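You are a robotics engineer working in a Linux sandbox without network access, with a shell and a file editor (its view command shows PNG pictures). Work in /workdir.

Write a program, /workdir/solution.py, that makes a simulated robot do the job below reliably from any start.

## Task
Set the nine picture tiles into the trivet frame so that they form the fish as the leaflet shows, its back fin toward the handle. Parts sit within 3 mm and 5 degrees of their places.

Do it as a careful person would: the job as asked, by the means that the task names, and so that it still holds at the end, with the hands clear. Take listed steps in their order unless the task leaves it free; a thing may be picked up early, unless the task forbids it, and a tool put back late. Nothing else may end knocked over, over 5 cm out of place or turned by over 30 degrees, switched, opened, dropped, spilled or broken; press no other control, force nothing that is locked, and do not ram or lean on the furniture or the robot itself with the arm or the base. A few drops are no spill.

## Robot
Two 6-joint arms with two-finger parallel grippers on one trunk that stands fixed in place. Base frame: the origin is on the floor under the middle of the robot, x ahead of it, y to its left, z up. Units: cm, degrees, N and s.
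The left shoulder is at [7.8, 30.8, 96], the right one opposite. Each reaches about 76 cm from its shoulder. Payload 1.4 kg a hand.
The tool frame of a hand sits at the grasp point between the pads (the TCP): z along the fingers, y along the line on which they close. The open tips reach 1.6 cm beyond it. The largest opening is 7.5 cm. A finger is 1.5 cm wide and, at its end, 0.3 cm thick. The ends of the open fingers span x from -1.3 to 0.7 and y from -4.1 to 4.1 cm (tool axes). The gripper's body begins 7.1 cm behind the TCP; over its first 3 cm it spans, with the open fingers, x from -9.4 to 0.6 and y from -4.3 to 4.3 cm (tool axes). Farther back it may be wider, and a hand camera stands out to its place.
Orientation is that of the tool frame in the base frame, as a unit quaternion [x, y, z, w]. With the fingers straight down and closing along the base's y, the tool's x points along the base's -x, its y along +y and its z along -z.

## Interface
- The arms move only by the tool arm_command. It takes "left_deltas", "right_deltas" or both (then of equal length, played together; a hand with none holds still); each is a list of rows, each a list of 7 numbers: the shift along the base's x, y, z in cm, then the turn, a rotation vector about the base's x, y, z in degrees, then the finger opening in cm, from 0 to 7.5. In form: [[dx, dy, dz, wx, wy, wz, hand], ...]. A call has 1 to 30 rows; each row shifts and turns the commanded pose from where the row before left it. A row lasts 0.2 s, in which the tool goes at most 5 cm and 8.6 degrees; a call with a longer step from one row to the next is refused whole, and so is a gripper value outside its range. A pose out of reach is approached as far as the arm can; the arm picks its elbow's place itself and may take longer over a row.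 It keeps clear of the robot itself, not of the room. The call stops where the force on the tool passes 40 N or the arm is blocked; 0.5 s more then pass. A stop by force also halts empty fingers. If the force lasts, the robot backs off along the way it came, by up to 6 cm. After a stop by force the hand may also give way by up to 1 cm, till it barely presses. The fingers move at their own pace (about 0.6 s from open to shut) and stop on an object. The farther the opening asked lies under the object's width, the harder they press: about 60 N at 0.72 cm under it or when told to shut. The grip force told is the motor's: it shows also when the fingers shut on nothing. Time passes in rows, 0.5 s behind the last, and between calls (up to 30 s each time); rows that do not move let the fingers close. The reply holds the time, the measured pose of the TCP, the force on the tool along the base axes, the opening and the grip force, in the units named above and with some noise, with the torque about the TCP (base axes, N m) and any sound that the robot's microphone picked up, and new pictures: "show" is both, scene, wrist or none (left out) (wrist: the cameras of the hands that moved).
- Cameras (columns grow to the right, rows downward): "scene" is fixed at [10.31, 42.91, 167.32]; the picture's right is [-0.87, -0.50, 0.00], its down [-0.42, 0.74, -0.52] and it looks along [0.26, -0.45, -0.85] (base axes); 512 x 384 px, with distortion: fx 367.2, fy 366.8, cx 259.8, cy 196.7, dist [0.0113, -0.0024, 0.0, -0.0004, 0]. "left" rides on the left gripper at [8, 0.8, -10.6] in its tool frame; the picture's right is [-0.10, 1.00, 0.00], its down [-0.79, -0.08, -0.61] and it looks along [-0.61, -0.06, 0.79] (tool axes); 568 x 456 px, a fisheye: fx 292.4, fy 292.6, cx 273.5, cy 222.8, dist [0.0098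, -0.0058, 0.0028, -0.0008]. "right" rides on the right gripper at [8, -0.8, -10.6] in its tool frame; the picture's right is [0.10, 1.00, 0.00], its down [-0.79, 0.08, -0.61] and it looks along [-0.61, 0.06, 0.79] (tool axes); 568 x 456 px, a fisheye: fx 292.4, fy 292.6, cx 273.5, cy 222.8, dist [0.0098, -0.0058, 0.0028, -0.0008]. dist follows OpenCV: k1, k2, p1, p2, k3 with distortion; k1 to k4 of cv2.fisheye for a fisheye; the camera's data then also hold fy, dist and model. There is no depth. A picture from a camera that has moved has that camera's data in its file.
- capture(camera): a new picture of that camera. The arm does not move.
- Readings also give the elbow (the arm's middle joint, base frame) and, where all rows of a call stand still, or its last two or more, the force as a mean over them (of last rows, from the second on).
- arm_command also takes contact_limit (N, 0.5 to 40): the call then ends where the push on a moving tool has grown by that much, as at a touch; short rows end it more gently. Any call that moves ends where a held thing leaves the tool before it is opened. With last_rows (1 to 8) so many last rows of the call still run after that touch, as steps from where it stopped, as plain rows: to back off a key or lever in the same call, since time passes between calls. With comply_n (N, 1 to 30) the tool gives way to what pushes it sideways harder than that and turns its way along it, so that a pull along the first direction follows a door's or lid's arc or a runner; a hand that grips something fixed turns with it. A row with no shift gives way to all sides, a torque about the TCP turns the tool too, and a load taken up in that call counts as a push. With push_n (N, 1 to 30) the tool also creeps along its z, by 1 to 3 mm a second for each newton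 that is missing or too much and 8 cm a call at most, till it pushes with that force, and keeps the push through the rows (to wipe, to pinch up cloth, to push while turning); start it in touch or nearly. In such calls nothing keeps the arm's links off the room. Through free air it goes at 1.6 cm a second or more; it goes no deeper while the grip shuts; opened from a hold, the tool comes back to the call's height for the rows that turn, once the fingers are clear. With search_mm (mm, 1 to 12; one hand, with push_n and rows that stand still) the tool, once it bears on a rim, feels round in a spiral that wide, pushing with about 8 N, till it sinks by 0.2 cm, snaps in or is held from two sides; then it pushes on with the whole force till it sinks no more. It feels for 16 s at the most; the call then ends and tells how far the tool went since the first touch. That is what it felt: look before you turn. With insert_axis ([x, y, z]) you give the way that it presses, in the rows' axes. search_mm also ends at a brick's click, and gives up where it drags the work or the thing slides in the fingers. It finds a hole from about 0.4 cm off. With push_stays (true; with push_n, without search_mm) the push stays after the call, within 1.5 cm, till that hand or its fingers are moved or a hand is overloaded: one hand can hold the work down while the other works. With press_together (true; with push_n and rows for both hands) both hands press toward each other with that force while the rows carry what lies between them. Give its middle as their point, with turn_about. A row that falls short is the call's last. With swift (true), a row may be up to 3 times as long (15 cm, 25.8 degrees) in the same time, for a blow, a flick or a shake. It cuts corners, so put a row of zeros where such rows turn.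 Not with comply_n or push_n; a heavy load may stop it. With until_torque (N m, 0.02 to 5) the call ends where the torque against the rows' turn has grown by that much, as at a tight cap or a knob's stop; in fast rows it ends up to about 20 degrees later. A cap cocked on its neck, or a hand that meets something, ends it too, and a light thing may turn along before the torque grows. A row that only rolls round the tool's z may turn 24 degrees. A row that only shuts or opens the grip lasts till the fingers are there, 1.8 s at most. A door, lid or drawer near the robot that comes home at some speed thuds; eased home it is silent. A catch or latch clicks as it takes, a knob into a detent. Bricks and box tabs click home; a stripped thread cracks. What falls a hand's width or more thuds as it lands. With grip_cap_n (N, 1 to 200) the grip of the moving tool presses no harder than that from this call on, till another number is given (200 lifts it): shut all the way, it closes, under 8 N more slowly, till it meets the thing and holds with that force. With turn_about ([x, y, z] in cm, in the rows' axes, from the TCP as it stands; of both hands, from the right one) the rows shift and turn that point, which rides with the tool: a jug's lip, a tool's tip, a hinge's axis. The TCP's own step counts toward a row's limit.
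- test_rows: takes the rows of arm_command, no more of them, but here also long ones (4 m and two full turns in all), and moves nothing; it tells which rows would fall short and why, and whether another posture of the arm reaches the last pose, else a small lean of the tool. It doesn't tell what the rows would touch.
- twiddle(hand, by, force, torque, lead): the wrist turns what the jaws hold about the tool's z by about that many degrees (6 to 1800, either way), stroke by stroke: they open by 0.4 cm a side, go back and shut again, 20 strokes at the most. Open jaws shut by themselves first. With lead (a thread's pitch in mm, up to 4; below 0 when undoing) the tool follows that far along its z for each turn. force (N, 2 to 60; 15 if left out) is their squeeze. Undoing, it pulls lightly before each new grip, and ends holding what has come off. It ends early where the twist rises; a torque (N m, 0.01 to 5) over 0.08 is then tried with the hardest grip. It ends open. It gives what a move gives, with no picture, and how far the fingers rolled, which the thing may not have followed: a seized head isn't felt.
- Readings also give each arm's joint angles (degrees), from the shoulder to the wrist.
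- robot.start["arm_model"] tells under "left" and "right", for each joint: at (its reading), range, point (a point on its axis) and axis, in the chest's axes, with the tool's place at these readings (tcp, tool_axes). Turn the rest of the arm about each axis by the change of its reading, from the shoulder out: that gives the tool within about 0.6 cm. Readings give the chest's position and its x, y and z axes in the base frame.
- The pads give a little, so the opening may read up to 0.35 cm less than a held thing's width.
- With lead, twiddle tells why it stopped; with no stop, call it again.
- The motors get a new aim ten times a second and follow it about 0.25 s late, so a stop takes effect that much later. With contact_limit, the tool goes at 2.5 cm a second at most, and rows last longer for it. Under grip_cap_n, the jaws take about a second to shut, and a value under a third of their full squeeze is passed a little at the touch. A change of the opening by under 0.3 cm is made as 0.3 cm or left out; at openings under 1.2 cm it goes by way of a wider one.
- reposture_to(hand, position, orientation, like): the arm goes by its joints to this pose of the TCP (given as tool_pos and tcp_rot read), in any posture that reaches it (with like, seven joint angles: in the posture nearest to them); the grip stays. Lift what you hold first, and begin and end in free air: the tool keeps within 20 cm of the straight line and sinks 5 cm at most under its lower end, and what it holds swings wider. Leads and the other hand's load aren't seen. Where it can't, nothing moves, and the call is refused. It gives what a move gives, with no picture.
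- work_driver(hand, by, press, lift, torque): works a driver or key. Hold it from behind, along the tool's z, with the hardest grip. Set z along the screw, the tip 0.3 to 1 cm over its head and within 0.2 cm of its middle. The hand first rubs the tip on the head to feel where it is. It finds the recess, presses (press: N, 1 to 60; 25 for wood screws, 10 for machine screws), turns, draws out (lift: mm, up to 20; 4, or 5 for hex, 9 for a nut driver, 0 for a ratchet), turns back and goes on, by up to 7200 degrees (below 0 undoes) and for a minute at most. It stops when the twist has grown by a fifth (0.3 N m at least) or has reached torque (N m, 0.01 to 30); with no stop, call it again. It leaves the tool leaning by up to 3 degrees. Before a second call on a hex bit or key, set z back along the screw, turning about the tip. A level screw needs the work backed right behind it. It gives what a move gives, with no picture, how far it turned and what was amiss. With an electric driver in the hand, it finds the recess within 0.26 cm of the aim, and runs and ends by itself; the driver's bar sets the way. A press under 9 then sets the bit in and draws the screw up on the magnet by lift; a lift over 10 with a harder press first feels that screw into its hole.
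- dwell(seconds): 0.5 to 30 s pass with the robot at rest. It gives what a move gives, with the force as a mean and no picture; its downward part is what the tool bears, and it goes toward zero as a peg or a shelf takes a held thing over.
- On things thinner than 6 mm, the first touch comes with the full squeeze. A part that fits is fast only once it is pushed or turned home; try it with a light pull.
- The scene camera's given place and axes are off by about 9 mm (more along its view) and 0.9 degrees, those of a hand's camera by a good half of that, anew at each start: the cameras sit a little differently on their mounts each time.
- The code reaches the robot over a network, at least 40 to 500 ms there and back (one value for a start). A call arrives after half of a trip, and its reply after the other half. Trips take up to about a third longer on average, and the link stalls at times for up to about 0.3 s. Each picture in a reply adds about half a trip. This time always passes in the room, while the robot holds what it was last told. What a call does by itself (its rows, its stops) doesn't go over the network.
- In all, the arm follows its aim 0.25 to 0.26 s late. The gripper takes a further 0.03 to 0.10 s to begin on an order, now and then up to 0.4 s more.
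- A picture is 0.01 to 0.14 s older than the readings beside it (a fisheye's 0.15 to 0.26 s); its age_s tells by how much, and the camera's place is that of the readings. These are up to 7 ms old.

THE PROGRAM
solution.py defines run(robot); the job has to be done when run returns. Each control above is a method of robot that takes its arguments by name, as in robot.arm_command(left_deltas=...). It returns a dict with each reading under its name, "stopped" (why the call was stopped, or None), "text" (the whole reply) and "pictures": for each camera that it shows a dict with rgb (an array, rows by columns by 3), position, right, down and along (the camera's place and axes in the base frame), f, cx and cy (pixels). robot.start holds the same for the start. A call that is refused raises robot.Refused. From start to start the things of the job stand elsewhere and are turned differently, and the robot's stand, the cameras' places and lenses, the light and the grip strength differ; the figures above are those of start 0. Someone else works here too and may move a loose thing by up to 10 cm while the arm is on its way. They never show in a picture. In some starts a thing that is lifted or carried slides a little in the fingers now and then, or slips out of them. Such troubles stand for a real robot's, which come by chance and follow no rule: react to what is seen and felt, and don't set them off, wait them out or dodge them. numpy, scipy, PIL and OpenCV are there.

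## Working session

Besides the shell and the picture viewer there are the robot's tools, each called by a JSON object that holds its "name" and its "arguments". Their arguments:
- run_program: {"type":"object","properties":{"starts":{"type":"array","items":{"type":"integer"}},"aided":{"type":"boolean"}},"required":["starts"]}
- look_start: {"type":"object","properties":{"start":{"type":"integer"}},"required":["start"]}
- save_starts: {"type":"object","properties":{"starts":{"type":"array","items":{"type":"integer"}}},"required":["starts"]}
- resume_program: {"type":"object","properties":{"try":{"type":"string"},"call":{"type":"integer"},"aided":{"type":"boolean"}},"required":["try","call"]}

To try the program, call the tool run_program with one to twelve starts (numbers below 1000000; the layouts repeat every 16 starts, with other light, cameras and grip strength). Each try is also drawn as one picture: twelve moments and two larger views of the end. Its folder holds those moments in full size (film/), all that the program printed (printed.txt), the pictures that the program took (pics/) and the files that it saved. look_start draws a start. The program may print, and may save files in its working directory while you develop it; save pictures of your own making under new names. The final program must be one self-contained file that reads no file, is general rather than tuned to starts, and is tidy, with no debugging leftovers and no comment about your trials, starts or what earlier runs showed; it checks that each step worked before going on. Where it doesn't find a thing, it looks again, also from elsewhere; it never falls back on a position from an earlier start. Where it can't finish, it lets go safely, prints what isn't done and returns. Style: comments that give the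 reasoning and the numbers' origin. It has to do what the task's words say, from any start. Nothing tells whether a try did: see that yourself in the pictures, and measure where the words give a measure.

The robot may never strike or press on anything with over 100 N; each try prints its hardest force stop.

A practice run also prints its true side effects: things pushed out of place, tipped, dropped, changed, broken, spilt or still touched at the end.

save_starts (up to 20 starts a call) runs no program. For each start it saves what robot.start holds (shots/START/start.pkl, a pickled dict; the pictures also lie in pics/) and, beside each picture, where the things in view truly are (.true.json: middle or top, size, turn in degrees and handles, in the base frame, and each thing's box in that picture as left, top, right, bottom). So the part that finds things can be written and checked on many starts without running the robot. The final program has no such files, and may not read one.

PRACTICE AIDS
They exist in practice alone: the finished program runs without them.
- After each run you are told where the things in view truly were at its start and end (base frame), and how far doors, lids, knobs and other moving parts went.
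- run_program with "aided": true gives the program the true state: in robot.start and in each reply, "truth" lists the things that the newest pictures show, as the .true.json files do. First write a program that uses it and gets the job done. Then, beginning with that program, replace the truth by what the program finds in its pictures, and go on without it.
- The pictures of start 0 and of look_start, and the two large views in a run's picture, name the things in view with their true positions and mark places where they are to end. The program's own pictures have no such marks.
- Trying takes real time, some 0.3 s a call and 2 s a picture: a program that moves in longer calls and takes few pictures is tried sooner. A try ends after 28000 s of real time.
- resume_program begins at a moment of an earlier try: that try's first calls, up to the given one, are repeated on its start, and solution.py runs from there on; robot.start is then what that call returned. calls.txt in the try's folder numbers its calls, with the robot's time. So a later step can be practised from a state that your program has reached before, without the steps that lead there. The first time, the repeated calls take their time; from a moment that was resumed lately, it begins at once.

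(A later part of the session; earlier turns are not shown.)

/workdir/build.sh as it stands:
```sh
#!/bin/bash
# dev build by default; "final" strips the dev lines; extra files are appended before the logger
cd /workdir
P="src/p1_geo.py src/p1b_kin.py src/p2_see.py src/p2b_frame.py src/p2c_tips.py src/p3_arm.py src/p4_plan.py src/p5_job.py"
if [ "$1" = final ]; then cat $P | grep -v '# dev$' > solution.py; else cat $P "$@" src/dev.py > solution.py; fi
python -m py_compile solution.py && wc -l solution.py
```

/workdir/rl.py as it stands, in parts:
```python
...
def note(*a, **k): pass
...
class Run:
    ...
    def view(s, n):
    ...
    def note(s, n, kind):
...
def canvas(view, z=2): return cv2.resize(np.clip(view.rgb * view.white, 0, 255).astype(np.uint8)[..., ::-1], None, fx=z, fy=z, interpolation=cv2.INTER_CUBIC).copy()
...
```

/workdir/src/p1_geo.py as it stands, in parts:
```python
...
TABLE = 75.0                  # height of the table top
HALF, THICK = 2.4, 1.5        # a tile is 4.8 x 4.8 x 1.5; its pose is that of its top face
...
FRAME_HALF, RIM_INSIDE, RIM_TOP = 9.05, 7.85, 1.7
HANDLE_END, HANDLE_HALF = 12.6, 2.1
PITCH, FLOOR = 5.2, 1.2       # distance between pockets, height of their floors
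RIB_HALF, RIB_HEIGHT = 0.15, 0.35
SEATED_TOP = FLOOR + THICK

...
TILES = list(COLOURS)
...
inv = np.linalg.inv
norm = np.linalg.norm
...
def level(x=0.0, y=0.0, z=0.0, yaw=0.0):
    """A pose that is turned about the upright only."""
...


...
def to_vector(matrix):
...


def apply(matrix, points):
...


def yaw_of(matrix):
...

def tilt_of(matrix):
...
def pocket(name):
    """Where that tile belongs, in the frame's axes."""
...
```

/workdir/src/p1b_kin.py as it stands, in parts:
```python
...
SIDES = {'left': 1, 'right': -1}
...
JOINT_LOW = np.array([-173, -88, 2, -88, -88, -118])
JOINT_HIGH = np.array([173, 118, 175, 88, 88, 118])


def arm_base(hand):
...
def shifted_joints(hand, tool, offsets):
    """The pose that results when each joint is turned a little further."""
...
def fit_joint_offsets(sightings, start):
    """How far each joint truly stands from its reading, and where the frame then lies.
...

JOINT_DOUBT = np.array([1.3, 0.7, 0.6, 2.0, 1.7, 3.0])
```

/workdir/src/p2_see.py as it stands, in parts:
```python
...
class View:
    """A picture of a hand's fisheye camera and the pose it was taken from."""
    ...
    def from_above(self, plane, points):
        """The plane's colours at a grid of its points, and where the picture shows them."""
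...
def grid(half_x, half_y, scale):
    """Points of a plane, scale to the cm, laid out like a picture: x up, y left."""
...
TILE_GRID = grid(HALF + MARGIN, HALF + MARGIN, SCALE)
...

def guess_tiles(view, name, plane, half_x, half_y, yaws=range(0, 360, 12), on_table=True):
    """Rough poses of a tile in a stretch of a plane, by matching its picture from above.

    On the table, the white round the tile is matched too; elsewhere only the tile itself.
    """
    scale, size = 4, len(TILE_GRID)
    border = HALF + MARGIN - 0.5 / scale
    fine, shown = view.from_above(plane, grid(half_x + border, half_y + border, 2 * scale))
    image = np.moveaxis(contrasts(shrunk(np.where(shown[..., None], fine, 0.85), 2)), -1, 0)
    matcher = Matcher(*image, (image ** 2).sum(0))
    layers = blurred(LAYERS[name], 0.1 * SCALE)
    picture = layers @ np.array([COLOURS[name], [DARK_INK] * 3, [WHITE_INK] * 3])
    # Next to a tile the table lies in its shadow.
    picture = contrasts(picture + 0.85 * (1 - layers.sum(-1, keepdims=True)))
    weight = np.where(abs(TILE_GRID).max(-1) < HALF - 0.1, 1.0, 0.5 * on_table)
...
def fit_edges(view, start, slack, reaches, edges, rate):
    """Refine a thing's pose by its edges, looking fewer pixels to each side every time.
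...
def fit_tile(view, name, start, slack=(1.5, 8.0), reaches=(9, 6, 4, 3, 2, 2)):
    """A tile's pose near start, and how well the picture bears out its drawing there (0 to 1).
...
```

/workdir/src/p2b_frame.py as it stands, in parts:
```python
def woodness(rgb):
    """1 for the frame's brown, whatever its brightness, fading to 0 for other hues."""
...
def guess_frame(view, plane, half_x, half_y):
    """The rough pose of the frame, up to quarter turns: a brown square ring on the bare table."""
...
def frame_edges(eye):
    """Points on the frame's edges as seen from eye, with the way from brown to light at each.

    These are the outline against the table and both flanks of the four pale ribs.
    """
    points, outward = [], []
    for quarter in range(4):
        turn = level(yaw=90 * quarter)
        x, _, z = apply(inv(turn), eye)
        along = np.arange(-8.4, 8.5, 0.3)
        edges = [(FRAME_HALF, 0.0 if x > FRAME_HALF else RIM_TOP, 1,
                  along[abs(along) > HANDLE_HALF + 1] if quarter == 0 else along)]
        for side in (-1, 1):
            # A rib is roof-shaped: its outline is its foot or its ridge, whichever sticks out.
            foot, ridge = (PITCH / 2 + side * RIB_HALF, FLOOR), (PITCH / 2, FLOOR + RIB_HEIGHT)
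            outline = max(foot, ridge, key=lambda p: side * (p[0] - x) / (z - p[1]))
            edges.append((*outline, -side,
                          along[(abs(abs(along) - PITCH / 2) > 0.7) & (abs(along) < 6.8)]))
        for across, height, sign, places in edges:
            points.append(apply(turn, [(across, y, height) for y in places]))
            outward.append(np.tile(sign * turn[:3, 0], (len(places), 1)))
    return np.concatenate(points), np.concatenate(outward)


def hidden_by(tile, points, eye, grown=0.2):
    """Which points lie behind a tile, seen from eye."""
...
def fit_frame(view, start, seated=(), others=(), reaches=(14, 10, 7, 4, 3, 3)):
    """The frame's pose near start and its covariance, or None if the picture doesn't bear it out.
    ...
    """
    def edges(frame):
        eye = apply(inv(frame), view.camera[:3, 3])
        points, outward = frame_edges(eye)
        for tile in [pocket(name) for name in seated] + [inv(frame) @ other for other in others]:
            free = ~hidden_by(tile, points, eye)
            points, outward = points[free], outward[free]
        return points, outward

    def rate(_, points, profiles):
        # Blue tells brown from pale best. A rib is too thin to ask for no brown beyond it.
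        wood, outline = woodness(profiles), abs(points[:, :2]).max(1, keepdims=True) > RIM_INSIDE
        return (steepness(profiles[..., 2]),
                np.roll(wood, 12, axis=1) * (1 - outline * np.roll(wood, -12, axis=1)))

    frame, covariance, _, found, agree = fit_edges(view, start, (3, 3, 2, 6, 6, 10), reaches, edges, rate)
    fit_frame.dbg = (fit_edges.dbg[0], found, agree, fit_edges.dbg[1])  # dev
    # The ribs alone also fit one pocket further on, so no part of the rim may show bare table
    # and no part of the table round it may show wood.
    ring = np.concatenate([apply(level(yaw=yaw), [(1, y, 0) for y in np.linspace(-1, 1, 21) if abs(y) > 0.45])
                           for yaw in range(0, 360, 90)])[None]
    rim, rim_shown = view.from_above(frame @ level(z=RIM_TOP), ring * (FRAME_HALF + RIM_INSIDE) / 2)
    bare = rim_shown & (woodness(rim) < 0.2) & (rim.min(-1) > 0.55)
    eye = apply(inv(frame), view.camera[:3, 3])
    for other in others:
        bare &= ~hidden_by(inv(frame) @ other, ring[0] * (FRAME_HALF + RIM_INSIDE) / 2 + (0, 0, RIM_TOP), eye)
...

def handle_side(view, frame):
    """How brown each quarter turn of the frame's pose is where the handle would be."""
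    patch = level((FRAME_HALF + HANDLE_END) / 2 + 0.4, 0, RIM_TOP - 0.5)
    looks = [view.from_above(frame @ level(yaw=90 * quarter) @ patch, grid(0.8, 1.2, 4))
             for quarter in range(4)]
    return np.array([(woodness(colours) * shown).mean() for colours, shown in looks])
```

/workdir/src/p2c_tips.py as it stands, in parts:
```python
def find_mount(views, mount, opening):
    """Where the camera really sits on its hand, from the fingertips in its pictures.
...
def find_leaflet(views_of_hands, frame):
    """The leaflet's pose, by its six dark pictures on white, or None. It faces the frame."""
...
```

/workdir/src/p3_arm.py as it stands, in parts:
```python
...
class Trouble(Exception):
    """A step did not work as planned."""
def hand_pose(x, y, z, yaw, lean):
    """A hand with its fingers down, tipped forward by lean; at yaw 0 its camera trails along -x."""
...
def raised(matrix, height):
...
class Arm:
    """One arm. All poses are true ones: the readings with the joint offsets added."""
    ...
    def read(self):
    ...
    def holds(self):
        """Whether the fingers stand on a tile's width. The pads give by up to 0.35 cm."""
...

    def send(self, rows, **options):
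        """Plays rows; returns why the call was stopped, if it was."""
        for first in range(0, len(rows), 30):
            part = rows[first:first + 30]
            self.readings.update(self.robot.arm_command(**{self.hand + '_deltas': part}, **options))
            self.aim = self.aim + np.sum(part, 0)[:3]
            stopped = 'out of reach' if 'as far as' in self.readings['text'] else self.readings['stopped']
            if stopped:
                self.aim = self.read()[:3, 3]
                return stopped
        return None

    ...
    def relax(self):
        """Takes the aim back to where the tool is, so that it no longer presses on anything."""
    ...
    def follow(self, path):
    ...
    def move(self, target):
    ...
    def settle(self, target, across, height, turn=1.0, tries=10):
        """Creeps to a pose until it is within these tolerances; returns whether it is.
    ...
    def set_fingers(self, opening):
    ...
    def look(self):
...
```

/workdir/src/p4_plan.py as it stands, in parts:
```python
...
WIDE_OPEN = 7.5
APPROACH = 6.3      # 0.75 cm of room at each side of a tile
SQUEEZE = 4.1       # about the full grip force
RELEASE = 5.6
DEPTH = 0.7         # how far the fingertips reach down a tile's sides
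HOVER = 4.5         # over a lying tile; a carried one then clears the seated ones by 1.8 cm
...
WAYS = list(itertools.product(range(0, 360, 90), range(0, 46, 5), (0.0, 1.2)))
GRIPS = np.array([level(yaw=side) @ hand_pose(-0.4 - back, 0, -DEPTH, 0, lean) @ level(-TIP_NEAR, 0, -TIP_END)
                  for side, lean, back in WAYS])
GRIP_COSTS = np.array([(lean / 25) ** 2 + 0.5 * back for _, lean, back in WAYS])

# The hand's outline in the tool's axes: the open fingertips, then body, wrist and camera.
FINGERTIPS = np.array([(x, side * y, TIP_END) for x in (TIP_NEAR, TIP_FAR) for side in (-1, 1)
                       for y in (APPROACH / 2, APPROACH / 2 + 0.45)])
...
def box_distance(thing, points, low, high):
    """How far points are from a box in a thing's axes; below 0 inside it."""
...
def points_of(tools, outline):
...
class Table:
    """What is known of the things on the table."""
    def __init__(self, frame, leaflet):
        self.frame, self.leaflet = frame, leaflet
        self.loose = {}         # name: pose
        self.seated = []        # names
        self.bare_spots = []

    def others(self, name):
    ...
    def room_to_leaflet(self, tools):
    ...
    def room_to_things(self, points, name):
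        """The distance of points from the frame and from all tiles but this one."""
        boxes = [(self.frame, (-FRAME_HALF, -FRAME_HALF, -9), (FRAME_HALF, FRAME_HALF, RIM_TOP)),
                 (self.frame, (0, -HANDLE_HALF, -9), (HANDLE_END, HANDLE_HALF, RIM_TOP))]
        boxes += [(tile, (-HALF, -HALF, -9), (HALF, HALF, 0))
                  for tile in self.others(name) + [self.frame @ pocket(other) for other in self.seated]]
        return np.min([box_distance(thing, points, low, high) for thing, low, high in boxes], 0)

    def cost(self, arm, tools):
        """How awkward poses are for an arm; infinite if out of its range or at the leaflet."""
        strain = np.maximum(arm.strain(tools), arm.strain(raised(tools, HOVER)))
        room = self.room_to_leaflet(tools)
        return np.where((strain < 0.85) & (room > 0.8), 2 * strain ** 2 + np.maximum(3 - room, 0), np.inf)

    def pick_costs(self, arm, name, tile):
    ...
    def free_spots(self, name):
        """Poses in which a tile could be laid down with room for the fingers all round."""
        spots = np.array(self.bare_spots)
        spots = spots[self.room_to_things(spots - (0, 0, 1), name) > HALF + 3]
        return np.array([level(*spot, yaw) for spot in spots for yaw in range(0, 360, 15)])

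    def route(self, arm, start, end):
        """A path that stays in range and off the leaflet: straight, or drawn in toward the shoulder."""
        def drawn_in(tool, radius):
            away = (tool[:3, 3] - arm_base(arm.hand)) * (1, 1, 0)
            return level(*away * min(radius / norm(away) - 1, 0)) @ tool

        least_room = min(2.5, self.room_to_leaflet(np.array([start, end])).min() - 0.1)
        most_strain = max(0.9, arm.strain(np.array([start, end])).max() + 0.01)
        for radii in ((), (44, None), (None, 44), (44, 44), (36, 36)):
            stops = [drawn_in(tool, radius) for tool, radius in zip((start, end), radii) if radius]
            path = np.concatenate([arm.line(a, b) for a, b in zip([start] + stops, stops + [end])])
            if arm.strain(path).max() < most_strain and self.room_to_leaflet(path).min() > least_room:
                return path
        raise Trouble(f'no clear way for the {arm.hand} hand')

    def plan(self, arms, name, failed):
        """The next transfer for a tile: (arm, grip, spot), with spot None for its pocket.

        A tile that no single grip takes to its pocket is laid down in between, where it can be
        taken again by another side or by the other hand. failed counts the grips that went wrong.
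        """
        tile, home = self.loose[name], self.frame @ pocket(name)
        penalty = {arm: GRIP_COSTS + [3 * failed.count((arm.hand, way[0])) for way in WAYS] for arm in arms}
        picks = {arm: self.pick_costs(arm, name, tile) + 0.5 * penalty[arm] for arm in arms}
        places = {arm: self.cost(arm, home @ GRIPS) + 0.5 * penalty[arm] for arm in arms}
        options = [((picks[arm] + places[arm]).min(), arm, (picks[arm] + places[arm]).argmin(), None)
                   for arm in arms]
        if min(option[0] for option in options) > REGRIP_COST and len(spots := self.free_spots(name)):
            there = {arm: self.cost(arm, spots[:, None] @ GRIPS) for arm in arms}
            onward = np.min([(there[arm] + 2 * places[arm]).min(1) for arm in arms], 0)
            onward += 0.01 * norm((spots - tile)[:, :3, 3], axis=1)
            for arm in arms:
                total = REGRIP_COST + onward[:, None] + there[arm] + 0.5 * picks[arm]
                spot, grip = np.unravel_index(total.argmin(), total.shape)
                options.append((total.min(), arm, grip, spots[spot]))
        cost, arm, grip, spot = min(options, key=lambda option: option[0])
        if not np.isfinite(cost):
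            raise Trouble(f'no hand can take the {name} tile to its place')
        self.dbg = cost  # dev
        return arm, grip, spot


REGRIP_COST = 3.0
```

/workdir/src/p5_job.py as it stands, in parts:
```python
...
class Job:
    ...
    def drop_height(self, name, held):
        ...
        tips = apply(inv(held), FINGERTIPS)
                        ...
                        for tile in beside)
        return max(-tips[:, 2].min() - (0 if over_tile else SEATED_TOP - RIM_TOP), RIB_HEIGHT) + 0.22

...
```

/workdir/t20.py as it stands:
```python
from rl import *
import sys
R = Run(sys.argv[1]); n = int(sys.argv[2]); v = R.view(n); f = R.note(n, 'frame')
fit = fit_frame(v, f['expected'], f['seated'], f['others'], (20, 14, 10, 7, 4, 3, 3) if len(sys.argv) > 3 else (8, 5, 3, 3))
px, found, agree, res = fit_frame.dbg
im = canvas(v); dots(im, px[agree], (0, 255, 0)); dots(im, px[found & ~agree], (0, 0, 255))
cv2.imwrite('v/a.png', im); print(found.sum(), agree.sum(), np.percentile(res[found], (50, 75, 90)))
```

View /workdir/v/a.png

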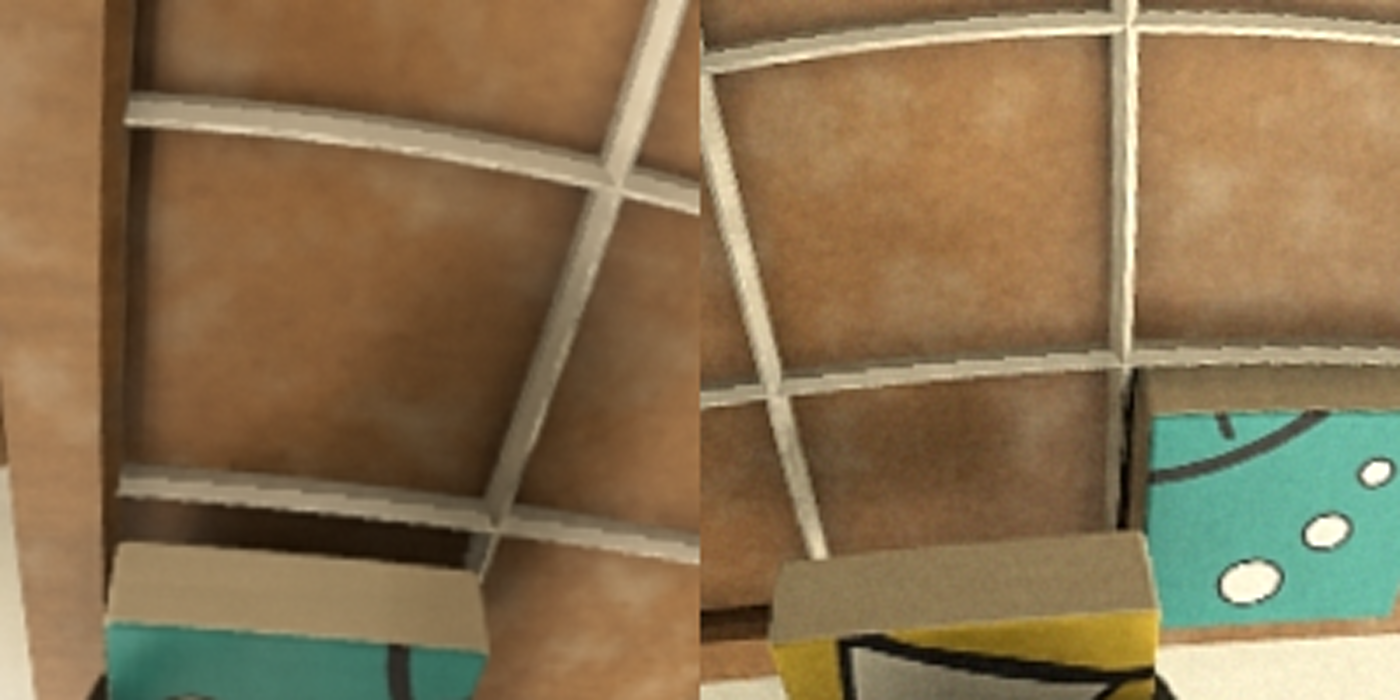

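```bash
cd /workdir && export OMP_NUM_THREADS=1 OPENBLAS_NUM_THREADS=1 && python - <<'EOF'
s = open('src/p1_geo.py').read()
s = s.replace("""PITCH, FLOOR = 5.2, 1.2       # distance between pockets, height of their floors
RIB_HALF, RIB_HEIGHT = 0.15, 0.35
""", """PITCH, FLOOR = 5.22, 1.0      # distance between pockets, height of their floors
RIB_HALF, RIB_EAVES, RIB_TOP = 0.16, 1.31, 1.51     # a rib is a brown wall with a pale roof
""")
open('src/p1_geo.py', 'w').write(s)
s = open('src/p2b_frame.py').read()
s = s.replace("""            # A rib is roof-shaped: its outline is its foot or its ridge, whichever sticks out.
            foot, ridge = (PITCH / 2 + side * RIB_HALF, FLOOR), (PITCH / 2, FLOOR + RIB_HEIGHT)
            outline = max(foot, ridge, key""", """            # The outline of a rib's roof is its eaves or its ridge, whichever sticks out.
            eaves, ridge = (PITCH / 2 + side * RIB_HALF, RIB_EAVES), (PITCH / 2, RIB_TOP)
            outline = max(eaves, ridge, key""")
open('src/p2b_frame.py', 'w').write(s)
s = open('src/p5_job.py').read()
s = s.replace("RIB_HEIGHT) + 0.22", "RIB_TOP - FLOOR) + 0.22")
open('src/p5_job.py', 'w').write(s)
EOF
python - <<'EOF'
from rl import *
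R = Run('runs/012_start1'); n = 53; v = R.view(n); f = R.note(n, 'frame')
frame, *_ = fit_edges.__call__ and (None,)
import rl
ring = np.concatenate([apply(level(yaw=yaw), [(1, y, 0) for y in np.linspace(-1, 1, 21) if abs(y) > 0.45]) for yaw in range(0, 360, 90)])[None]
frame = pickle.load(open('v/fr.pkl','rb'))[-1][1]
rim, shown = v.from_above(frame @ level(z=RIM_TOP), ring * (FRAME_HALF + RIM_INSIDE) / 2)
for p, c, s in zip(ring[0], rim[0], shown[0]):
    if s and woodness(c) < 0.5: print(p, c, woodness(c))
EOF
```

```text
[1.  0.5 0. ] [0.57 0.71 0.66] 0.0
[1.  0.6 0. ] [0.58 0.72 0.69] 0.0
[1.  0.7 0. ] [0.61 0.73 0.67] 0.0
[1.  0.8 0. ] [0.61 0.71 0.66] 0.0
[1.  0.9 0. ] [0.67 0.79 0.74] 0.0
```

```bash
cd /workdir && export OMP_NUM_THREADS=1 OPENBLAS_NUM_THREADS=1 && python - <<'EOF'
s = open('src/p2b_frame.py').read()
a = s.index("    def edges(frame):"); b = s.index("    def rate(_")
s = s[:a] + '''    def unhidden(frame, points):
        eye = apply(inv(frame), view.camera[:3, 3])
        tiles = [pocket(name) for name in seated] + [inv(frame) @ other for other in others]
        return ~np.any([hidden_by(tile, points, eye) for tile in tiles] + [np.zeros(len(points))], 0)

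    def edges(frame):
        points, outward = frame_edges(apply(inv(frame), view.camera[:3, 3]))
        free = unhidden(frame, points)
        return points[free], outward[free]

''' + s[b:]
a = s.index("    # The ribs alone"); b = s.index("def handle_side")
s = s[:a] + '''    # The ribs alone also fit one pocket further on, so the rim must not show bare table.
    middle = (FRAME_HALF + RIM_INSIDE) / 2
    rim = np.concatenate([apply(level(yaw=yaw), [(middle, y, RIM_TOP) for y in np.arange(-8, 8.1, 0.5)])
                          for yaw in range(0, 360, 90)])
    colours, shown = view.from_above(frame, rim[None])
    shown &= unhidden(frame, rim)
    bare = shown & (woodness(colours) < 0.2) & (colours.min(-1) > 0.55)
    fit_frame.bare = bare.sum() / max(shown.sum(), 1)  # dev
    if agree.sum() < max(40, 0.7 * found.sum()) or bare.sum() > 0.15 * shown.sum():
        return None
    return frame, covariance


''' + s[b:]
open('src/p2b_frame.py', 'w').write(s)
EOF
python t21.py runs/011_start1 runs/012_start1; ./build.sh
```

```text
runs/011_start1 30 bare 0.00 331 329
runs/011_start1 41 bare 0.00 307 297
runs/012_start1 26 bare 0.00 327 327
runs/012_start1 36 bare 0.00 313 299
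runs/012_start1 39 bare 0.00 315 313
runs/012_start1 53 bare 0.00 305 304
1153 solution.py
```

{"name": "run_program", "arguments": {"starts": [1], "aided": true}}

```text
start 1: the program ran to its end; ended at 31 s after 19 calls; force stops 0; side effects: none; picture: runs/013_start1/film.png
truly, at the start (base frame, cm): teal picture tile middle [39.3, -37.0, 75.7], turned 119.0 degrees; yellow picture tile middle [50.4, 12.3, 75.7], turned -48.0 degrees; blue picture tile middle [47.7, 21.2, 75.7], turned -1.0 degrees; pink picture tile middle [51.8, -17.2, 75.7], turned 75.0 degrees; orange picture tile middle [35.1, 20.4, 75.7], turned 173.0 degrees; green picture tile middle [49.6, -29.6, 75.7], turned -78.0 degrees; purple picture tile middle [43.3, -18.0, 75.7], turned -15.0 degrees; red picture tile middle [33.1, 10.7, 75.7], turned 81.0 degrees; grey picture tile middle [34.3, -28.4, 75.7], turned -124.0 degrees; trivet frame middle [42.8, -3.0, 75.8], turned -90.0 degrees
truly, at the end (base frame, cm): teal picture tile middle [45.8, -36.3, 75.7], turned 121.0 degrees; yellow picture tile middle [50.4, 12.3, 75.7], turned -48.0 degrees; blue picture tile middle [47.7, 21.2, 75.7], turned -1.0 degrees; pink picture tile middle [51.8, -17.2, 75.7], turned 75.0 degrees; orange picture tile middle [35.1, 20.4, 75.7], turned 173.0 degrees; green picture tile middle [49.6, -29.6, 75.7], turned -78.0 degrees; purple picture tile middle [43.3, -18.0, 75.7], turned -15.0 degrees; red picture tile middle [33.1, 10.7, 75.7], turned 81.0 degrees; grey picture tile middle [34.3, -28.4, 75.7], turned -124.0 degrees; plaster mould half middle [52.1, 52.0, 80.2], turned 90.0 degrees; trivet frame middle [42.8, -3.0, 75.8], turned -90.0 degrees; leaflet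 middle [70.1, -11.5, 88.3], turned -98.0 degrees
truly, parts that move: spares box back clip turns from 0 (shut) to 120 (open) degrees: 0 at the start, 0 to 0 on the way, 0 at the end
Traceback (most recent call last):
  File "solution.py", line 1151, in run
    try: _run(Spy(robot))
         ~~~~^^^^^^^^^^^^
  File "solution.py", line 1131, in run
    Job(robot).run()
    ~~~~~~~~~~~~~~^^
  File "solution.py", line 1126, in run
    self.set_tile(name)
    ~~~~~~~~~~~~~^^^^^^
  File "solution.py", line 1115, in set_tile
    held = self.pick(arm, name, GRIPS[way])
  File "solution.py", line 1038, in pick
    if (change := self.sight_tile(arm, name)) > 1.0:
                  ~~~~~~~~~~~~~~~^^^^^^^^^^^
  File "solution.py", line 1021, in sight_tile
    raise Trouble(f'the {name} tile is not where it was')
<run_path>.Trouble: the teal tile is not where it was
```

```bash
cd /workdir && export OMP_NUM_THREADS=1 OPENBLAS_NUM_THREADS=1 && python show.py runs/013_start1 15 60 | cut -c1-200; python - <<'EOF'
from rl import *
R = Run('runs/013_start1')
for e in R.L:
    if e['kind']=='call' and e['n']>13: print(e['n'], [t['centre'] for t in e['reply']['truth'] if 'teal' in t['name']])
cv2.imwrite('v/a.png', np.hstack([canvas(R.view(n),1) for n in list(R.caps)[-2:]]))
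EOF
```

```text
15 r t29.3 11 [ 12.68   0.76 -12.16  -8.55 -17.64 -62.39] 6.3 -> [ 39.35 -37.04  81.62] op 6.3 0.0 F [-3.4  0.1  0. ] 
16 capture right cpu14.5
    tile teal match=0.88 tile=[  38.71  -37.87   76.24 -152.79] expected=[  38.89  -37.86   75.91 -152.52]
17 r t30.4 1 [ 0.18  0.06 -2.29 -0.42 -0.33 -0.24] 6.3 -> [ 39.72 -36.96  79.55] op 6.3 0.0 F [ 0.4 -0.4  1.3] 
18 r t31.2 1 [-0.12 -0.01 -0.36 -0.26  0.09  0.05] 6.3 -> [ 39.67 -36.97  79.23] op 6.3 0.0 F [-0.1  0.4  1. ] 
19 capture right cpu14.6
    tile teal match=0.39 tile=None expected=[  38.71  -37.87   76.24 -152.79]
14 [[39.3, -37.0, 75.7]]
15 [[40.9, -36.8, 75.8]]
16 [[42.5, -36.6, 75.7]]
17 [[45.8, -36.3, 75.7]]
18 [[45.8, -36.3, 75.7]]
19 [[45.8, -36.3, 75.7]]
```

View /workdir/v/a.png

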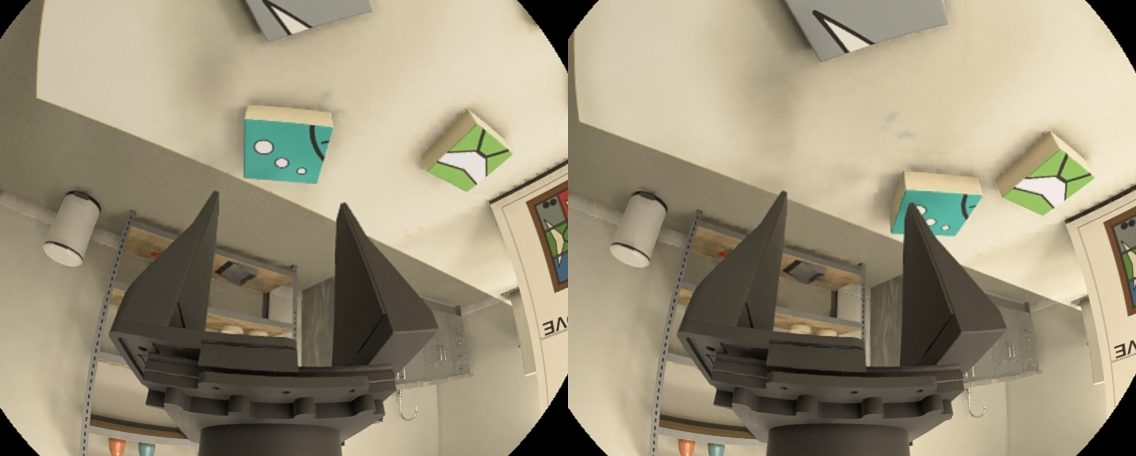

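```bash
cd /workdir
python - <<'EOF'
s = open('src/p4_plan.py').read()
s = s.replace("""GRIP_COSTS = np.array([(lean / 25) ** 2 + 0.5 * back for _, lean, back in WAYS])
""", """GRIP_COSTS = np.array([(lean / 25) ** 2 + 0.5 * back for _, lean, back in WAYS])
REGRIP_COST = 3.0   # laying a tile down on the way is about as bad as leaning by 43 degrees
""").replace("""

REGRIP_COST = 3.0

""", "\n\n")
s = s.replace("""        self.loose = {}         # name: pose
        self.seated = []        # names
        self.bare_spots = []
""", """        self.loose = {}         # name: pose, as last seen
        self.seated = []        # names
        self.bare_spots = []

    def home(self, name):
        return self.frame @ pocket(name)
""")
s = s.replace("[self.frame @ pocket(other) for other in self.seated]", "[self.home(other) for other in self.seated]")
s = s.replace("self.loose[name], self.frame @ pocket(name)", "self.loose[name], self.home(name)")
s = s.replace('''    def cost(self, arm, tools):
        """How awkward poses are for an arm; infinite if out of its range or at the leaflet."""
        strain = np.maximum(arm.strain(tools), arm.strain(raised(tools, HOVER)))
        room = self.room_to_leaflet(tools)
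        return np.where((strain < 0.85) & (room > 0.8), 2 * strain ** 2 + np.maximum(3 - room, 0), np.inf)
''', '''    def cost(self, arm, tools, most_strain=0.85):
        """How awkward poses are for an arm; infinite if out of its range or at the leaflet."""
        strain = np.maximum(arm.strain(tools), arm.strain(raised(tools, HOVER)))
        room = self.room_to_leaflet(tools)
        return np.where((strain < most_strain) & (room > 1.65 - most_strain),
                        2 * strain ** 2 + np.maximum(3 - room, 0), np.inf)
''')
s = s.replace('''    def route(self, arm, start, end):''', '''    def nearest_spot(self, arm, name, held):
        """Where an arm can best lay down the tile that it holds."""
        spots = self.free_spots(name)
        tools = spots @ inv(held)
        costs = self.cost(arm, tools) + 0.1 * norm(tools - arm.tool(), axis=(1, 2))
        if not np.isfinite(costs).any():
            raise Trouble(f'there is no room to lay the {name} tile down')
        return spots[costs.argmin()]

    def viewpoints(self, arms, point):
        """Two arms' poses, from different sides, whose pictures show 12 cm round a point."""
        yaws, leans = np.array(list(itertools.product(range(0, 360, 20), range(0, 46, 15)))).T
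        # The free part of the picture has its middle on a line just in front of the fingertips.
        tools = np.array([hand_pose(*point[:2], TABLE + THICK, yaw, lean) @ level(-2.5, 0, -17)
                          for yaw, lean in zip(yaws, leans)])
        costs = np.array([self.cost(arm, tools) + (leans / 30) ** 2 + 0.2 * arm.strain(tools)
                          + 0.01 * norm(tools[:, :3, 3] - arm_base(arm.hand), axis=1) for arm in arms])
        for _ in range(2):
            arm, best = np.unravel_index(costs.argmin(), costs.shape)
            if np.isfinite(costs[arm, best]):
                yield arms[arm], tools[best]
            costs[:, np.cos(np.radians(yaws - yaws[best])) > 0.6] = np.inf

    def route(self, arm, start, end):''')
s = s.replace("""        return np.array([level(*spot, yaw) for spot in spots for yaw in range(0, 360, 15)])""",
"""        return np.reshape([level(*spot, yaw) for spot in spots for yaw in range(0, 360, 15)], (-1, 4, 4))""")
s = s.replace("spots = np.array(self.bare_spots)", "spots = np.reshape(self.bare_spots, (-1, 3))")
open('src/p4_plan.py', 'w').write(s)

s = open('src/p1b_kin.py').read()
s = s.replace("\n\nJOINT_DOUBT = np.array([1.3, 0.7, 0.6, 2.0, 1.7, 3.0])\n", "")
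s = s.replace("JOINT_HIGH = np.array([173, 118, 175, 88, 88, 118])\n", "JOINT_HIGH = np.array([173, 118, 175, 88, 88, 118])\nJOINT_DOUBT = np.array([1.3, 0.7, 0.6, 2.0, 1.7, 3.0])     # how far a reading is usually off\n")
open('src/p1b_kin.py', 'w').write(s.rstrip('\n') + '\n\n\n')

s = open('src/p3_arm.py').read()
s = s.replace("""            self.readings.update(self.robot.arm_command(**{self.hand + '_deltas': part}, **options))
""", """            try:
                self.readings.update(self.robot.arm_command(**{self.hand + '_deltas': part}))
            except self.robot.Refused as refusal:
                return str(refusal)
""").replace("def send(self, rows, **options):", "def send(self, rows):")
open('src/p3_arm.py', 'w').write(s)
EOF
cat > src/p5_job.py <<'EOF'
# -------------------------------------------------------------------------------- the job
# Poses (x, y, z, yaw, lean) of the left hand, mirrored for the right. From a round of lookouts
# the two cameras see the table in front of the robot from three angles each.
ROUNDS_OF_LOOKOUTS = [[(27, 27, 98, 0, 0), (39, 26, 98, 0, 25), (38, 14, 97, -22, 32)],
                      [(33, 14, 100, -30, 10), (40, 30, 101, -35, 25), (30, 20, 96, 10, 25)]]
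PARKED = (27, 38, 94, 0, 0)
SEARCH_POINTS = [(x, y) for y in (-20, 20, 0, -38, 38) for x in (48, 32)]
CLEAR_MATCH = 0.42      # fit_tile gives the right tile 0.5 to 0.95, look-alikes up to 0.3
CARRYING = TABLE + THICK + HOVER    # the height of a carried tile's top


def mirrored(hand, x, y, z, yaw, lean):
    return hand_pose(x, y * SIDES[hand], z, yaw * SIDES[hand], lean)


def levelled(thing):
    return level(*thing[:3, 3], yaw_of(thing))


def as_it_lies(tile):
    """Under a few degrees, the table's level is surer than the tilt seen in one tile."""
    return levelled(tile) if tilt_of(tile) < 4 else tile


def corner_error(offset):
    """How far a tile's worst corner is from its place along the pocket's sides."""
    return abs(offset[:2, 3]).max() + HALF * np.radians(abs(yaw_of(offset)))


def sits(offset):
    """Whether a tile is down in its pocket. One that has caught on a rib is 6 degrees off level."""
    return corner_error(offset) < 0.28 and offset[2, 3] < 0.22 and tilt_of(offset) < 4


def best_tile(view, name, guesses, **options):
    """The best of the guesses once refined, and its match; the pose is None if none is clear."""
    tile, match = max((fit_tile(view, name, guess, **options) for guess in guesses),
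                      key=lambda fit: fit[1], default=(None, 0.0))
    return (tile if match > CLEAR_MATCH else None), match


def find_tile(view, name, expected, reach=13):
    """A tile's pose in a close picture: where it is expected, or else within reach of that."""
    tile, match = best_tile(view, name, [expected])
    if match < 0.6:
        guesses = [guess for on_table in (True, False)
                   for guess in guess_tiles(view, name, level(*expected[:3, 3]), reach, reach, on_table)]
        tile, match = best_tile(view, name, [expected] + guesses)
    note('tile', name, match=match, tile=tile, expected=expected)  # dev
    return tile


class Job:
    def __init__(self, robot):
        self.readings = dict(robot.start)
        self.arms = [Arm(hand, robot, self.readings) for hand in SIDES]
        self.table = None
        self.working = None     # the arm that is not parked
        self.carrier = None     # the arm that holds a tile
        self.held = None        # that tile's pose in the tool's axes
        self.spot = None        # where it is to be laid down; None for its pocket
        self.doubt = None       # a point round which things are not as they were thought to be
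        self.failed = []        # the grips (hand, side) that went wrong for the present tile

    # ---- looking over the table
    def calibrate(self, shots):
        """Sets each arm's camera mount and joint offsets; returns the frame's pose, if it is seen.

        shots holds each arm's pictures, each with the tool's pose as read.
        """
        sightings, first, handle = [], None, np.zeros(4)
        for arm in self.arms:
            mount = find_mount([View(picture, read @ arm.mount) for picture, read in shots[arm]],
                               arm.mount, WIDE_OPEN)
            if mount is None:
                return None
            arm.mount = mount
            for picture, read in shots[arm]:
                view = View(picture, read @ mount)
                fits = (fit_frame(view, guess) for guess in guess_frame(view, level(45, 0, TABLE), 25, 35))
                frame, covariance = next(filter(None, fits), (None, None))
                if frame is not None:
                    first = frame if first is None else first
                    quarters = level(yaw=90 * round(yaw_of(inv(frame) @ first) / 90))
                    turn = np.kron(np.eye(2), quarters[:3, :3])
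                    handle += handle_side(view, frame @ quarters)
                    sightings.append((arm.hand, read, inv(read) @ frame @ quarters, turn.T @ covariance @ turn))
        hands = [hand for hand, *_ in sightings]
        if min(map(hands.count, SIDES)) < 2 or handle.max() < 0.5:
            return None
        offsets, frame = fit_joint_offsets(sightings, first)
        for arm in self.arms:
            arm.offsets = offsets[arm.hand]
        note('calibrated', offsets=offsets, mounts={a.hand: a.mount for a in self.arms}, frame=frame)  # dev
        return frame @ level(yaw=90 * handle.argmax())

    def survey(self):
        """Finds the frame, the leaflet, the tiles and room to lay a tile down."""
        shots = {arm: [] for arm in self.arms}
        for lookouts in ROUNDS_OF_LOOKOUTS:
            for arm in self.arms:
                for place in lookouts:
                    arm.move(mirrored(arm.hand, *place))
                    shots[arm].append((arm.picture(), arm.read()))
                arm.move(mirrored(arm.hand, *PARKED))
            if (frame := self.calibrate(shots)) is not None:
                break
        else:
            raise Trouble('the frame is not in sight')
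        left, right = [[View(picture, shifted_joints(arm.hand, read, arm.offsets) @ arm.mount)
                        for picture, read in shots[arm]] for arm in self.arms]
        self.table = Table(frame, find_leaflet([left, right], frame))
        views = [view for pair in zip(left, right) for view in pair]
        for name in TILES:
            found = []
            for view in views[2:] + views[:2]:      # the middle lookouts show the most
                plane = level(42, view.camera[1, 3], TABLE + THICK)
                found.append(best_tile(view, name, guess_tiles(view, name, plane, 30, 32),
                                       slack=(0.5, 2.0), reaches=(4, 3, 2, 2)))
                if found[-1][1] > 0.62:
                    break
            tile, match = max(found, key=lambda fit: fit[1])
            note('search', name, match=match, tile=tile)  # dev
            if tile is not None:
                self.table.loose[name] = levelled(tile)
        # Tiles may be laid down where a picture shows white table, or where one lies now.
        patch = grid(4, 4, 2)
        for spot in grid(12, 27, 1 / 3).reshape(-1, 3) + frame[:3, 3] - (8, 0, 0):
            looks = (view.from_above(level(*spot), patch) for view in views)
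            if (any((shown & (colours.min(-1) > 0.72)).all() for colours, shown in looks)
                    or any(norm((tile[:3, 3] - spot)[:2]) < 2.2 for tile in self.table.loose.values())):
                self.table.bare_spots.append(spot + (0, 0, THICK))
        note('table', spots=self.table.bare_spots, leaflet=self.table.leaflet)  # dev
        # A tile that isn't on the map would be in the way unawares.
        for name in TILES:
            if name not in self.table.loose:
                self.seek(name, SEARCH_POINTS)

    def views_round(self, points):
        """Pictures of these points, each from two sides, taken as they are asked for."""
        for point in points:
            for arm, tool in self.table.viewpoints(self.arms, point):
                self.travel(arm, tool)
                yield arm.look(), point

    def sight_frame(self, view, expected, tiles):
        """The frame's pose in a picture, near the expected one or else within 13 cm, or None.

        tiles are those in the air; these and the loose ones may hide parts of it.
        """
        def guesses():
            yield expected
            yield from guess_frame(view, levelled(expected), 13, 13)

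        hiding = list(self.table.loose.values()) + tiles
        fits = (fit_frame(view, guess, self.table.seated, hiding, (20, 14, 10, 7, 4, 3, 3)) for guess in guesses())
        frame, _ = next(filter(None, fits), (None, None))
        note('frame', fit=frame, expected=expected, others=hiding, seated=list(self.table.seated), agree=fit_frame.dbg[2].sum(), found=fit_frame.dbg[1].sum())  # dev
        if frame is not None:
            self.table.frame = level(*frame[:2, 3], TABLE, yaw_of(frame))
        return frame

    def seek(self, name, points):
        """Looks round these points until a picture shows that tile, or the frame if it is in a hand.

        The other tiles that turn up there are entered too.
        """
        table = self.table
        table.loose.pop(name, None)
        for view, point in self.views_round(points):
            for other in set(TILES) - set(table.seated) - {name if self.carrier else None}:
                # One that has slipped may lie on the frame, a little higher.
                for height in (THICK, SEATED_TOP + 0.5) if other == name else (THICK,):
                    if (tile := find_tile(view, other, level(*point[:2], TABLE + height), 16)) is not None:
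                        table.loose[other] = as_it_lies(tile)
                        break
            in_hand = [self.carrier.tool() @ self.held] if self.carrier else []
            near_frame = norm(table.frame[:2, 3] - point[:2]) < 2 * FRAME_HALF
            frame = self.sight_frame(view, table.frame, in_hand) if near_frame else None
            if name in table.loose or self.carrier and (frame is not None or not near_frame):
                return
        raise Trouble('the frame is not to be found' if self.carrier else f'the {name} tile is not to be found')

    # ---- moving about
    def travel(self, arm, target):
        """Takes a hand across the table, at carrying height or above, with the other one parked."""
        if self.working not in (None, arm):
            self.park()
        self.working = arm
        arm.follow(self.table.route(arm, arm.tool(), target))

    def park(self):
        if self.working:
            self.travel(self.working, mirrored(self.working.hand, *PARKED))
        self.working = None

    def rise(self, arm):
        """Straight up to carrying height."""
        height = CARRYING - DEPTH - points_of(arm.tool(), FINGERTIPS)[:, 2].min()
        if height > 0.5:
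            arm.move(raised(arm.tool(), height))

    def retreat(self):
        """After trouble: gets the working hand clear and notes where to look."""
        if arm := self.working:
            lost = self.carrier and not self.carrier.holds()
            self.doubt = (self.carrier if lost else arm).tool()[:3, 3]
            if lost:
                self.carrier.set_fingers(RELEASE)
                self.carrier = None
            self.rise(arm)

    # ---- one tile
    def sight_tile(self, arm, name):
        """Looks at a loose tile from near; returns how far it lies from where it was expected."""
        expected = self.table.loose[name]
        tile = find_tile(arm.look(), name, expected)
        if tile is None:
            raise Trouble(f'the {name} tile is not where it was')
        self.table.loose[name] = as_it_lies(tile)
        change = to_vector(inv(expected) @ tile)
        return max(norm(change[:3]), norm(change[3:]) / 5)

    def fetch(self, name):
        """Grips and lifts a tile, unless it turns out to have moved."""
        loose = self.table.loose
        arm, way, self.spot = self.table.plan(self.arms, name, self.failed)
        note('plan', name, hand=arm.hand, way=WAYS[way], spot=self.spot)  # dev
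        grip, arm.opening = GRIPS[way], APPROACH
        self.travel(arm, raised(loose[name] @ grip, HOVER))
        if self.sight_tile(arm, name) > 2:
            return
        # The fingers go down beside the tile only once a look from just above it agrees.
        for height, across, upright in ((DEPTH + 1.0, 0.3, 0.4), (0, 0.2, 0.1)):
            for _ in range(3):
                arm.settle(raised(loose[name] @ grip, height), across, upright, 1.5)
                if self.sight_tile(arm, name) > 1.0:
                    return self.rise(arm)
                miss = (raised(loose[name] @ grip, height) - arm.tool())[:3, 3]
                if norm(miss[:2]) < across + 0.2 and abs(miss[2]) < upright + 0.08:
                    break
        # The fingers will centre it. Until it is seated, this grip counts as one that failed.
        held = inv(arm.tool()) @ loose[name]
        self.failed.append((arm.hand, WAYS[way][0]))
        arm.set_fingers(SQUEEZE)
        note('gripped', name, miss=to_vector(inv(loose[name] @ grip) @ arm.tool()), opening=self.readings[arm.hand + '_opening'])  # dev
        self.carrier, self.held = arm, level(y=-held[1, 3]) @ held
        del loose[name]
        if not arm.holds():
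            raise Trouble(f'the {name} tile is not in the fingers')
        self.rise(arm)

    def sight_load(self, name):
        """Finds the held tile in a new picture, which is returned."""
        arm = self.carrier
        view, tool = arm.look(), arm.tool()
        tile = find_tile(view, name, tool @ self.held, 3) if arm.holds() else None
        if tile is None:
            raise Trouble(f'the {name} tile does not show in the fingers')
        self.held = inv(tool) @ tile
        return view

    def let_go(self, name, opening):
        arm = self.carrier
        self.table.loose[name] = arm.tool() @ self.held
        arm.set_fingers(opening)
        self.carrier = None
        self.rise(arm)

    def lay_down(self, name, spot):
        """Puts the held tile on the table. The arm is soft: a few millimetres too deep are a touch."""
        arm = self.carrier
        self.travel(arm, raised(spot, HOVER) @ inv(self.held))
        arm.move(raised(spot, -0.1) @ inv(self.held))
        arm.relax()
        self.let_go(name, APPROACH)
        self.table.loose[name] = spot
        self.failed.pop()

    def drop_height(self, name):
        """How low the held tile can go over its pocket with tile and fingertips touching nothing."""
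        tips = apply(inv(self.held), FINGERTIPS)
        beside = [inv(pocket(name)) @ pocket(other) for other in self.table.seated]
        over_tile = any((box_distance(tile, tips * (1, 1, 0), (-HALF, -HALF, -1), (HALF, HALF, 1)) < 0.3).any()
                        for tile in beside)
        return max(-tips[:, 2].min() - (0 if over_tile else SEATED_TOP - RIM_TOP), RIB_TOP - FLOOR) + 0.22

    def insert(self, name):
        """Lines the held tile up just over its pocket and lets it drop in."""
        arm, frame = self.carrier, self.table.frame

        def over_pocket(height):
            return frame @ raised(pocket(name), height) @ inv(self.held)

        def measure():
            view = self.sight_load(name)
            seen = self.sight_frame(view, frame, [arm.tool() @ self.held])
            if seen is None or norm(to_vector(inv(frame) @ seen)) > 4:
                raise Trouble('the frame is not where it was')
            return seen

        self.travel(arm, over_pocket(CARRYING - TABLE - SEATED_TOP))
        frame = measure()
        if not np.isfinite(self.table.cost(arm, over_pocket(1), 1.0)):
            return
        # It comes into line while it is still above the seated tiles.
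        arm.settle(over_pocket(THICK + 0.6), 0.15, 0.4, 1.2)
        frame = measure()
        for tolerance in (0.11, 0.12, 0.13, 0.15, 0.17, 0.2):
            height = self.drop_height(name)
            arm.settle(over_pocket(height), 0.06, 0.12, 0.7, 6)
            frame = measure()
            offset = inv(frame @ pocket(name)) @ arm.tool() @ self.held
            note('over', name, offset=to_vector(offset), height=height)  # dev
            if corner_error(offset) < tolerance and offset[2, 3] < height + 0.25 and tilt_of(offset) < 3:
                self.let_go(name, RELEASE)
                return self.check_seat(arm.look(), name)
        raise Trouble(f'the {name} tile does not come into line with its pocket')

    def deliver(self, name):
        """Takes the held tile where it was planned to go or, if it can't get there, lays it down."""
        arm, table = self.carrier, self.table
        target = table.home(name) if self.spot is None else self.spot
        if not np.isfinite(table.cost(arm, target @ inv(self.held), 0.95)):
            self.spot = table.nearest_spot(arm, name, self.held)
        if self.spot is None:
            self.insert(name)
        else:
            self.lay_down(name, self.spot)

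    def check_seat(self, view, name):
        """Enters a tile as seated if the picture shows it down in its pocket, else as loose."""
        table = self.table
        if name in table.seated:
            table.seated.remove(name)
        table.loose[name] = tile = find_tile(view, name, table.home(name), 5)
        if tile is None:
            del table.loose[name]
            raise Trouble(f'the {name} tile does not show in the frame')
        frame = self.sight_frame(view, table.frame, [])
        if frame is None:
            raise Trouble('the frame is not where it was')
        offset = inv(frame @ pocket(name)) @ tile
        note('placed', name, offset=to_vector(offset), sits=sits(offset))  # dev
        table.loose[name] = table.home(name) @ offset
        if sits(offset):
            del table.loose[name]
            table.seated.append(name)

    def nudge(self, name):
        raise Trouble('no nudge yet')

    def set_tile(self, name):
        """Takes the step that the state of things calls for until the tile is seated."""
        table, self.failed = self.table, []
        for _ in range(20):
            try:
                if self.doubt is not None:
                    point, self.doubt = self.doubt, None
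                    self.seek(name, [point, table.frame[:3, 3]] + SEARCH_POINTS)
                elif self.carrier:
                    self.deliver(name)
                elif name not in table.loose:
                    break
                elif corner_error(inv(table.home(name)) @ table.loose[name]) < 1.5:
                    self.nudge(name)
                else:
                    self.fetch(name)
            except Trouble as trouble:
                print(f'{name} tile: {trouble}')
                self.retreat()
        if name not in table.seated:
            raise Trouble(f'the {name} tile could not be set')

    def run(self):
        self.survey()
        for name in TILES:
            self.set_tile(name)
        self.park()


def run(robot):
    Job(robot).run()

EOF
python - <<'EOF'
s = open('/workdir/src/p2_see.py').read()
s = s.replace("def guess_tiles(view, name, plane, half_x, half_y, yaws=range(0, 360, 12), on_table=True):", "def guess_tiles(view, name, plane, half_x, half_y, on_table=True):")
s = s.replace("    scale, size = 4, len(TILE_GRID)\n", "    scale, size, yaws = 4, len(TILE_GRID), range(0, 360, 12)\n")
open('/workdir/src/p2_see.py', 'w').write(s)
EOF
./build.sh
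```

```text
1314 solution.py
```

{"name": "run_program", "arguments": {"starts": [1], "aided": true}}

```text
start 1: the program ran to its end; ended at 344 s after 322 calls; force stops 0; side effects: none; picture: runs/014_start1/film.png
truly, at the start (base frame, cm): teal picture tile middle [39.3, -37.0, 75.7], turned 119.0 degrees; yellow picture tile middle [50.4, 12.3, 75.7], turned -48.0 degrees; blue picture tile middle [47.7, 21.2, 75.7], turned -1.0 degrees; pink picture tile middle [51.8, -17.2, 75.7], turned 75.0 degrees; orange picture tile middle [35.1, 20.4, 75.7], turned 173.0 degrees; green picture tile middle [49.6, -29.6, 75.7], turned -78.0 degrees; purple picture tile middle [43.3, -18.0, 75.7], turned -15.0 degrees; red picture tile middle [33.1, 10.7, 75.7], turned 81.0 degrees; grey picture tile middle [34.3, -28.4, 75.7], turned -124.0 degrees; trivet frame middle [42.8, -3.0, 75.8], turned -90.0 degrees
truly, at the end (base frame, cm): teal picture tile middle [46.2, 2.4, 76.7], turned -90.0 degrees; yellow picture tile middle [46.2, -2.8, 76.7], turned -90.0 degrees; blue picture tile middle [46.3, -8.1, 76.7], turned -90.0 degrees; pink picture tile middle [41.0, 2.4, 76.7], turned -90.0 degrees; orange picture tile middle [41.1, -2.9, 76.7], turned -90.0 degrees; green picture tile middle [41.1, -8.1, 76.7], turned -90.0 degrees; purple picture tile middle [35.8, 2.3, 76.7], turned -90.0 degrees; red picture tile middle [35.9, -2.9, 76.7], turned -90.0 degrees; grey picture tile middle [35.9, -8.2, 76.7], turned -90.0 degrees; mould yoke middle [36.5, 52.0, 77.3], turned 0.0 degrees; mould yoke middle [43.0, 52.0, 77.3], turned 0.0 degrees; plaster mould half middle [52.1, 52.0, 80.2], turned 90.0 degrees; trivet frame middle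 [42.9, -2.9, 75.8], turned -90.0 degrees
truly, parts that move: spares box back clip turns from 0 (shut) to 120 (open) degrees: 0 at the start, 0 to 0 on the way, 0 at the end
grey tile: the grey tile does not show in the fingers
grey tile: the grey tile does not show in the fingers
grey tile: the grey tile does not show in the fingers
grey tile: the grey tile does not show in the fingers
grey tile: the grey tile does not show in the fingers
grey tile: the grey tile does not show in the fingers
```

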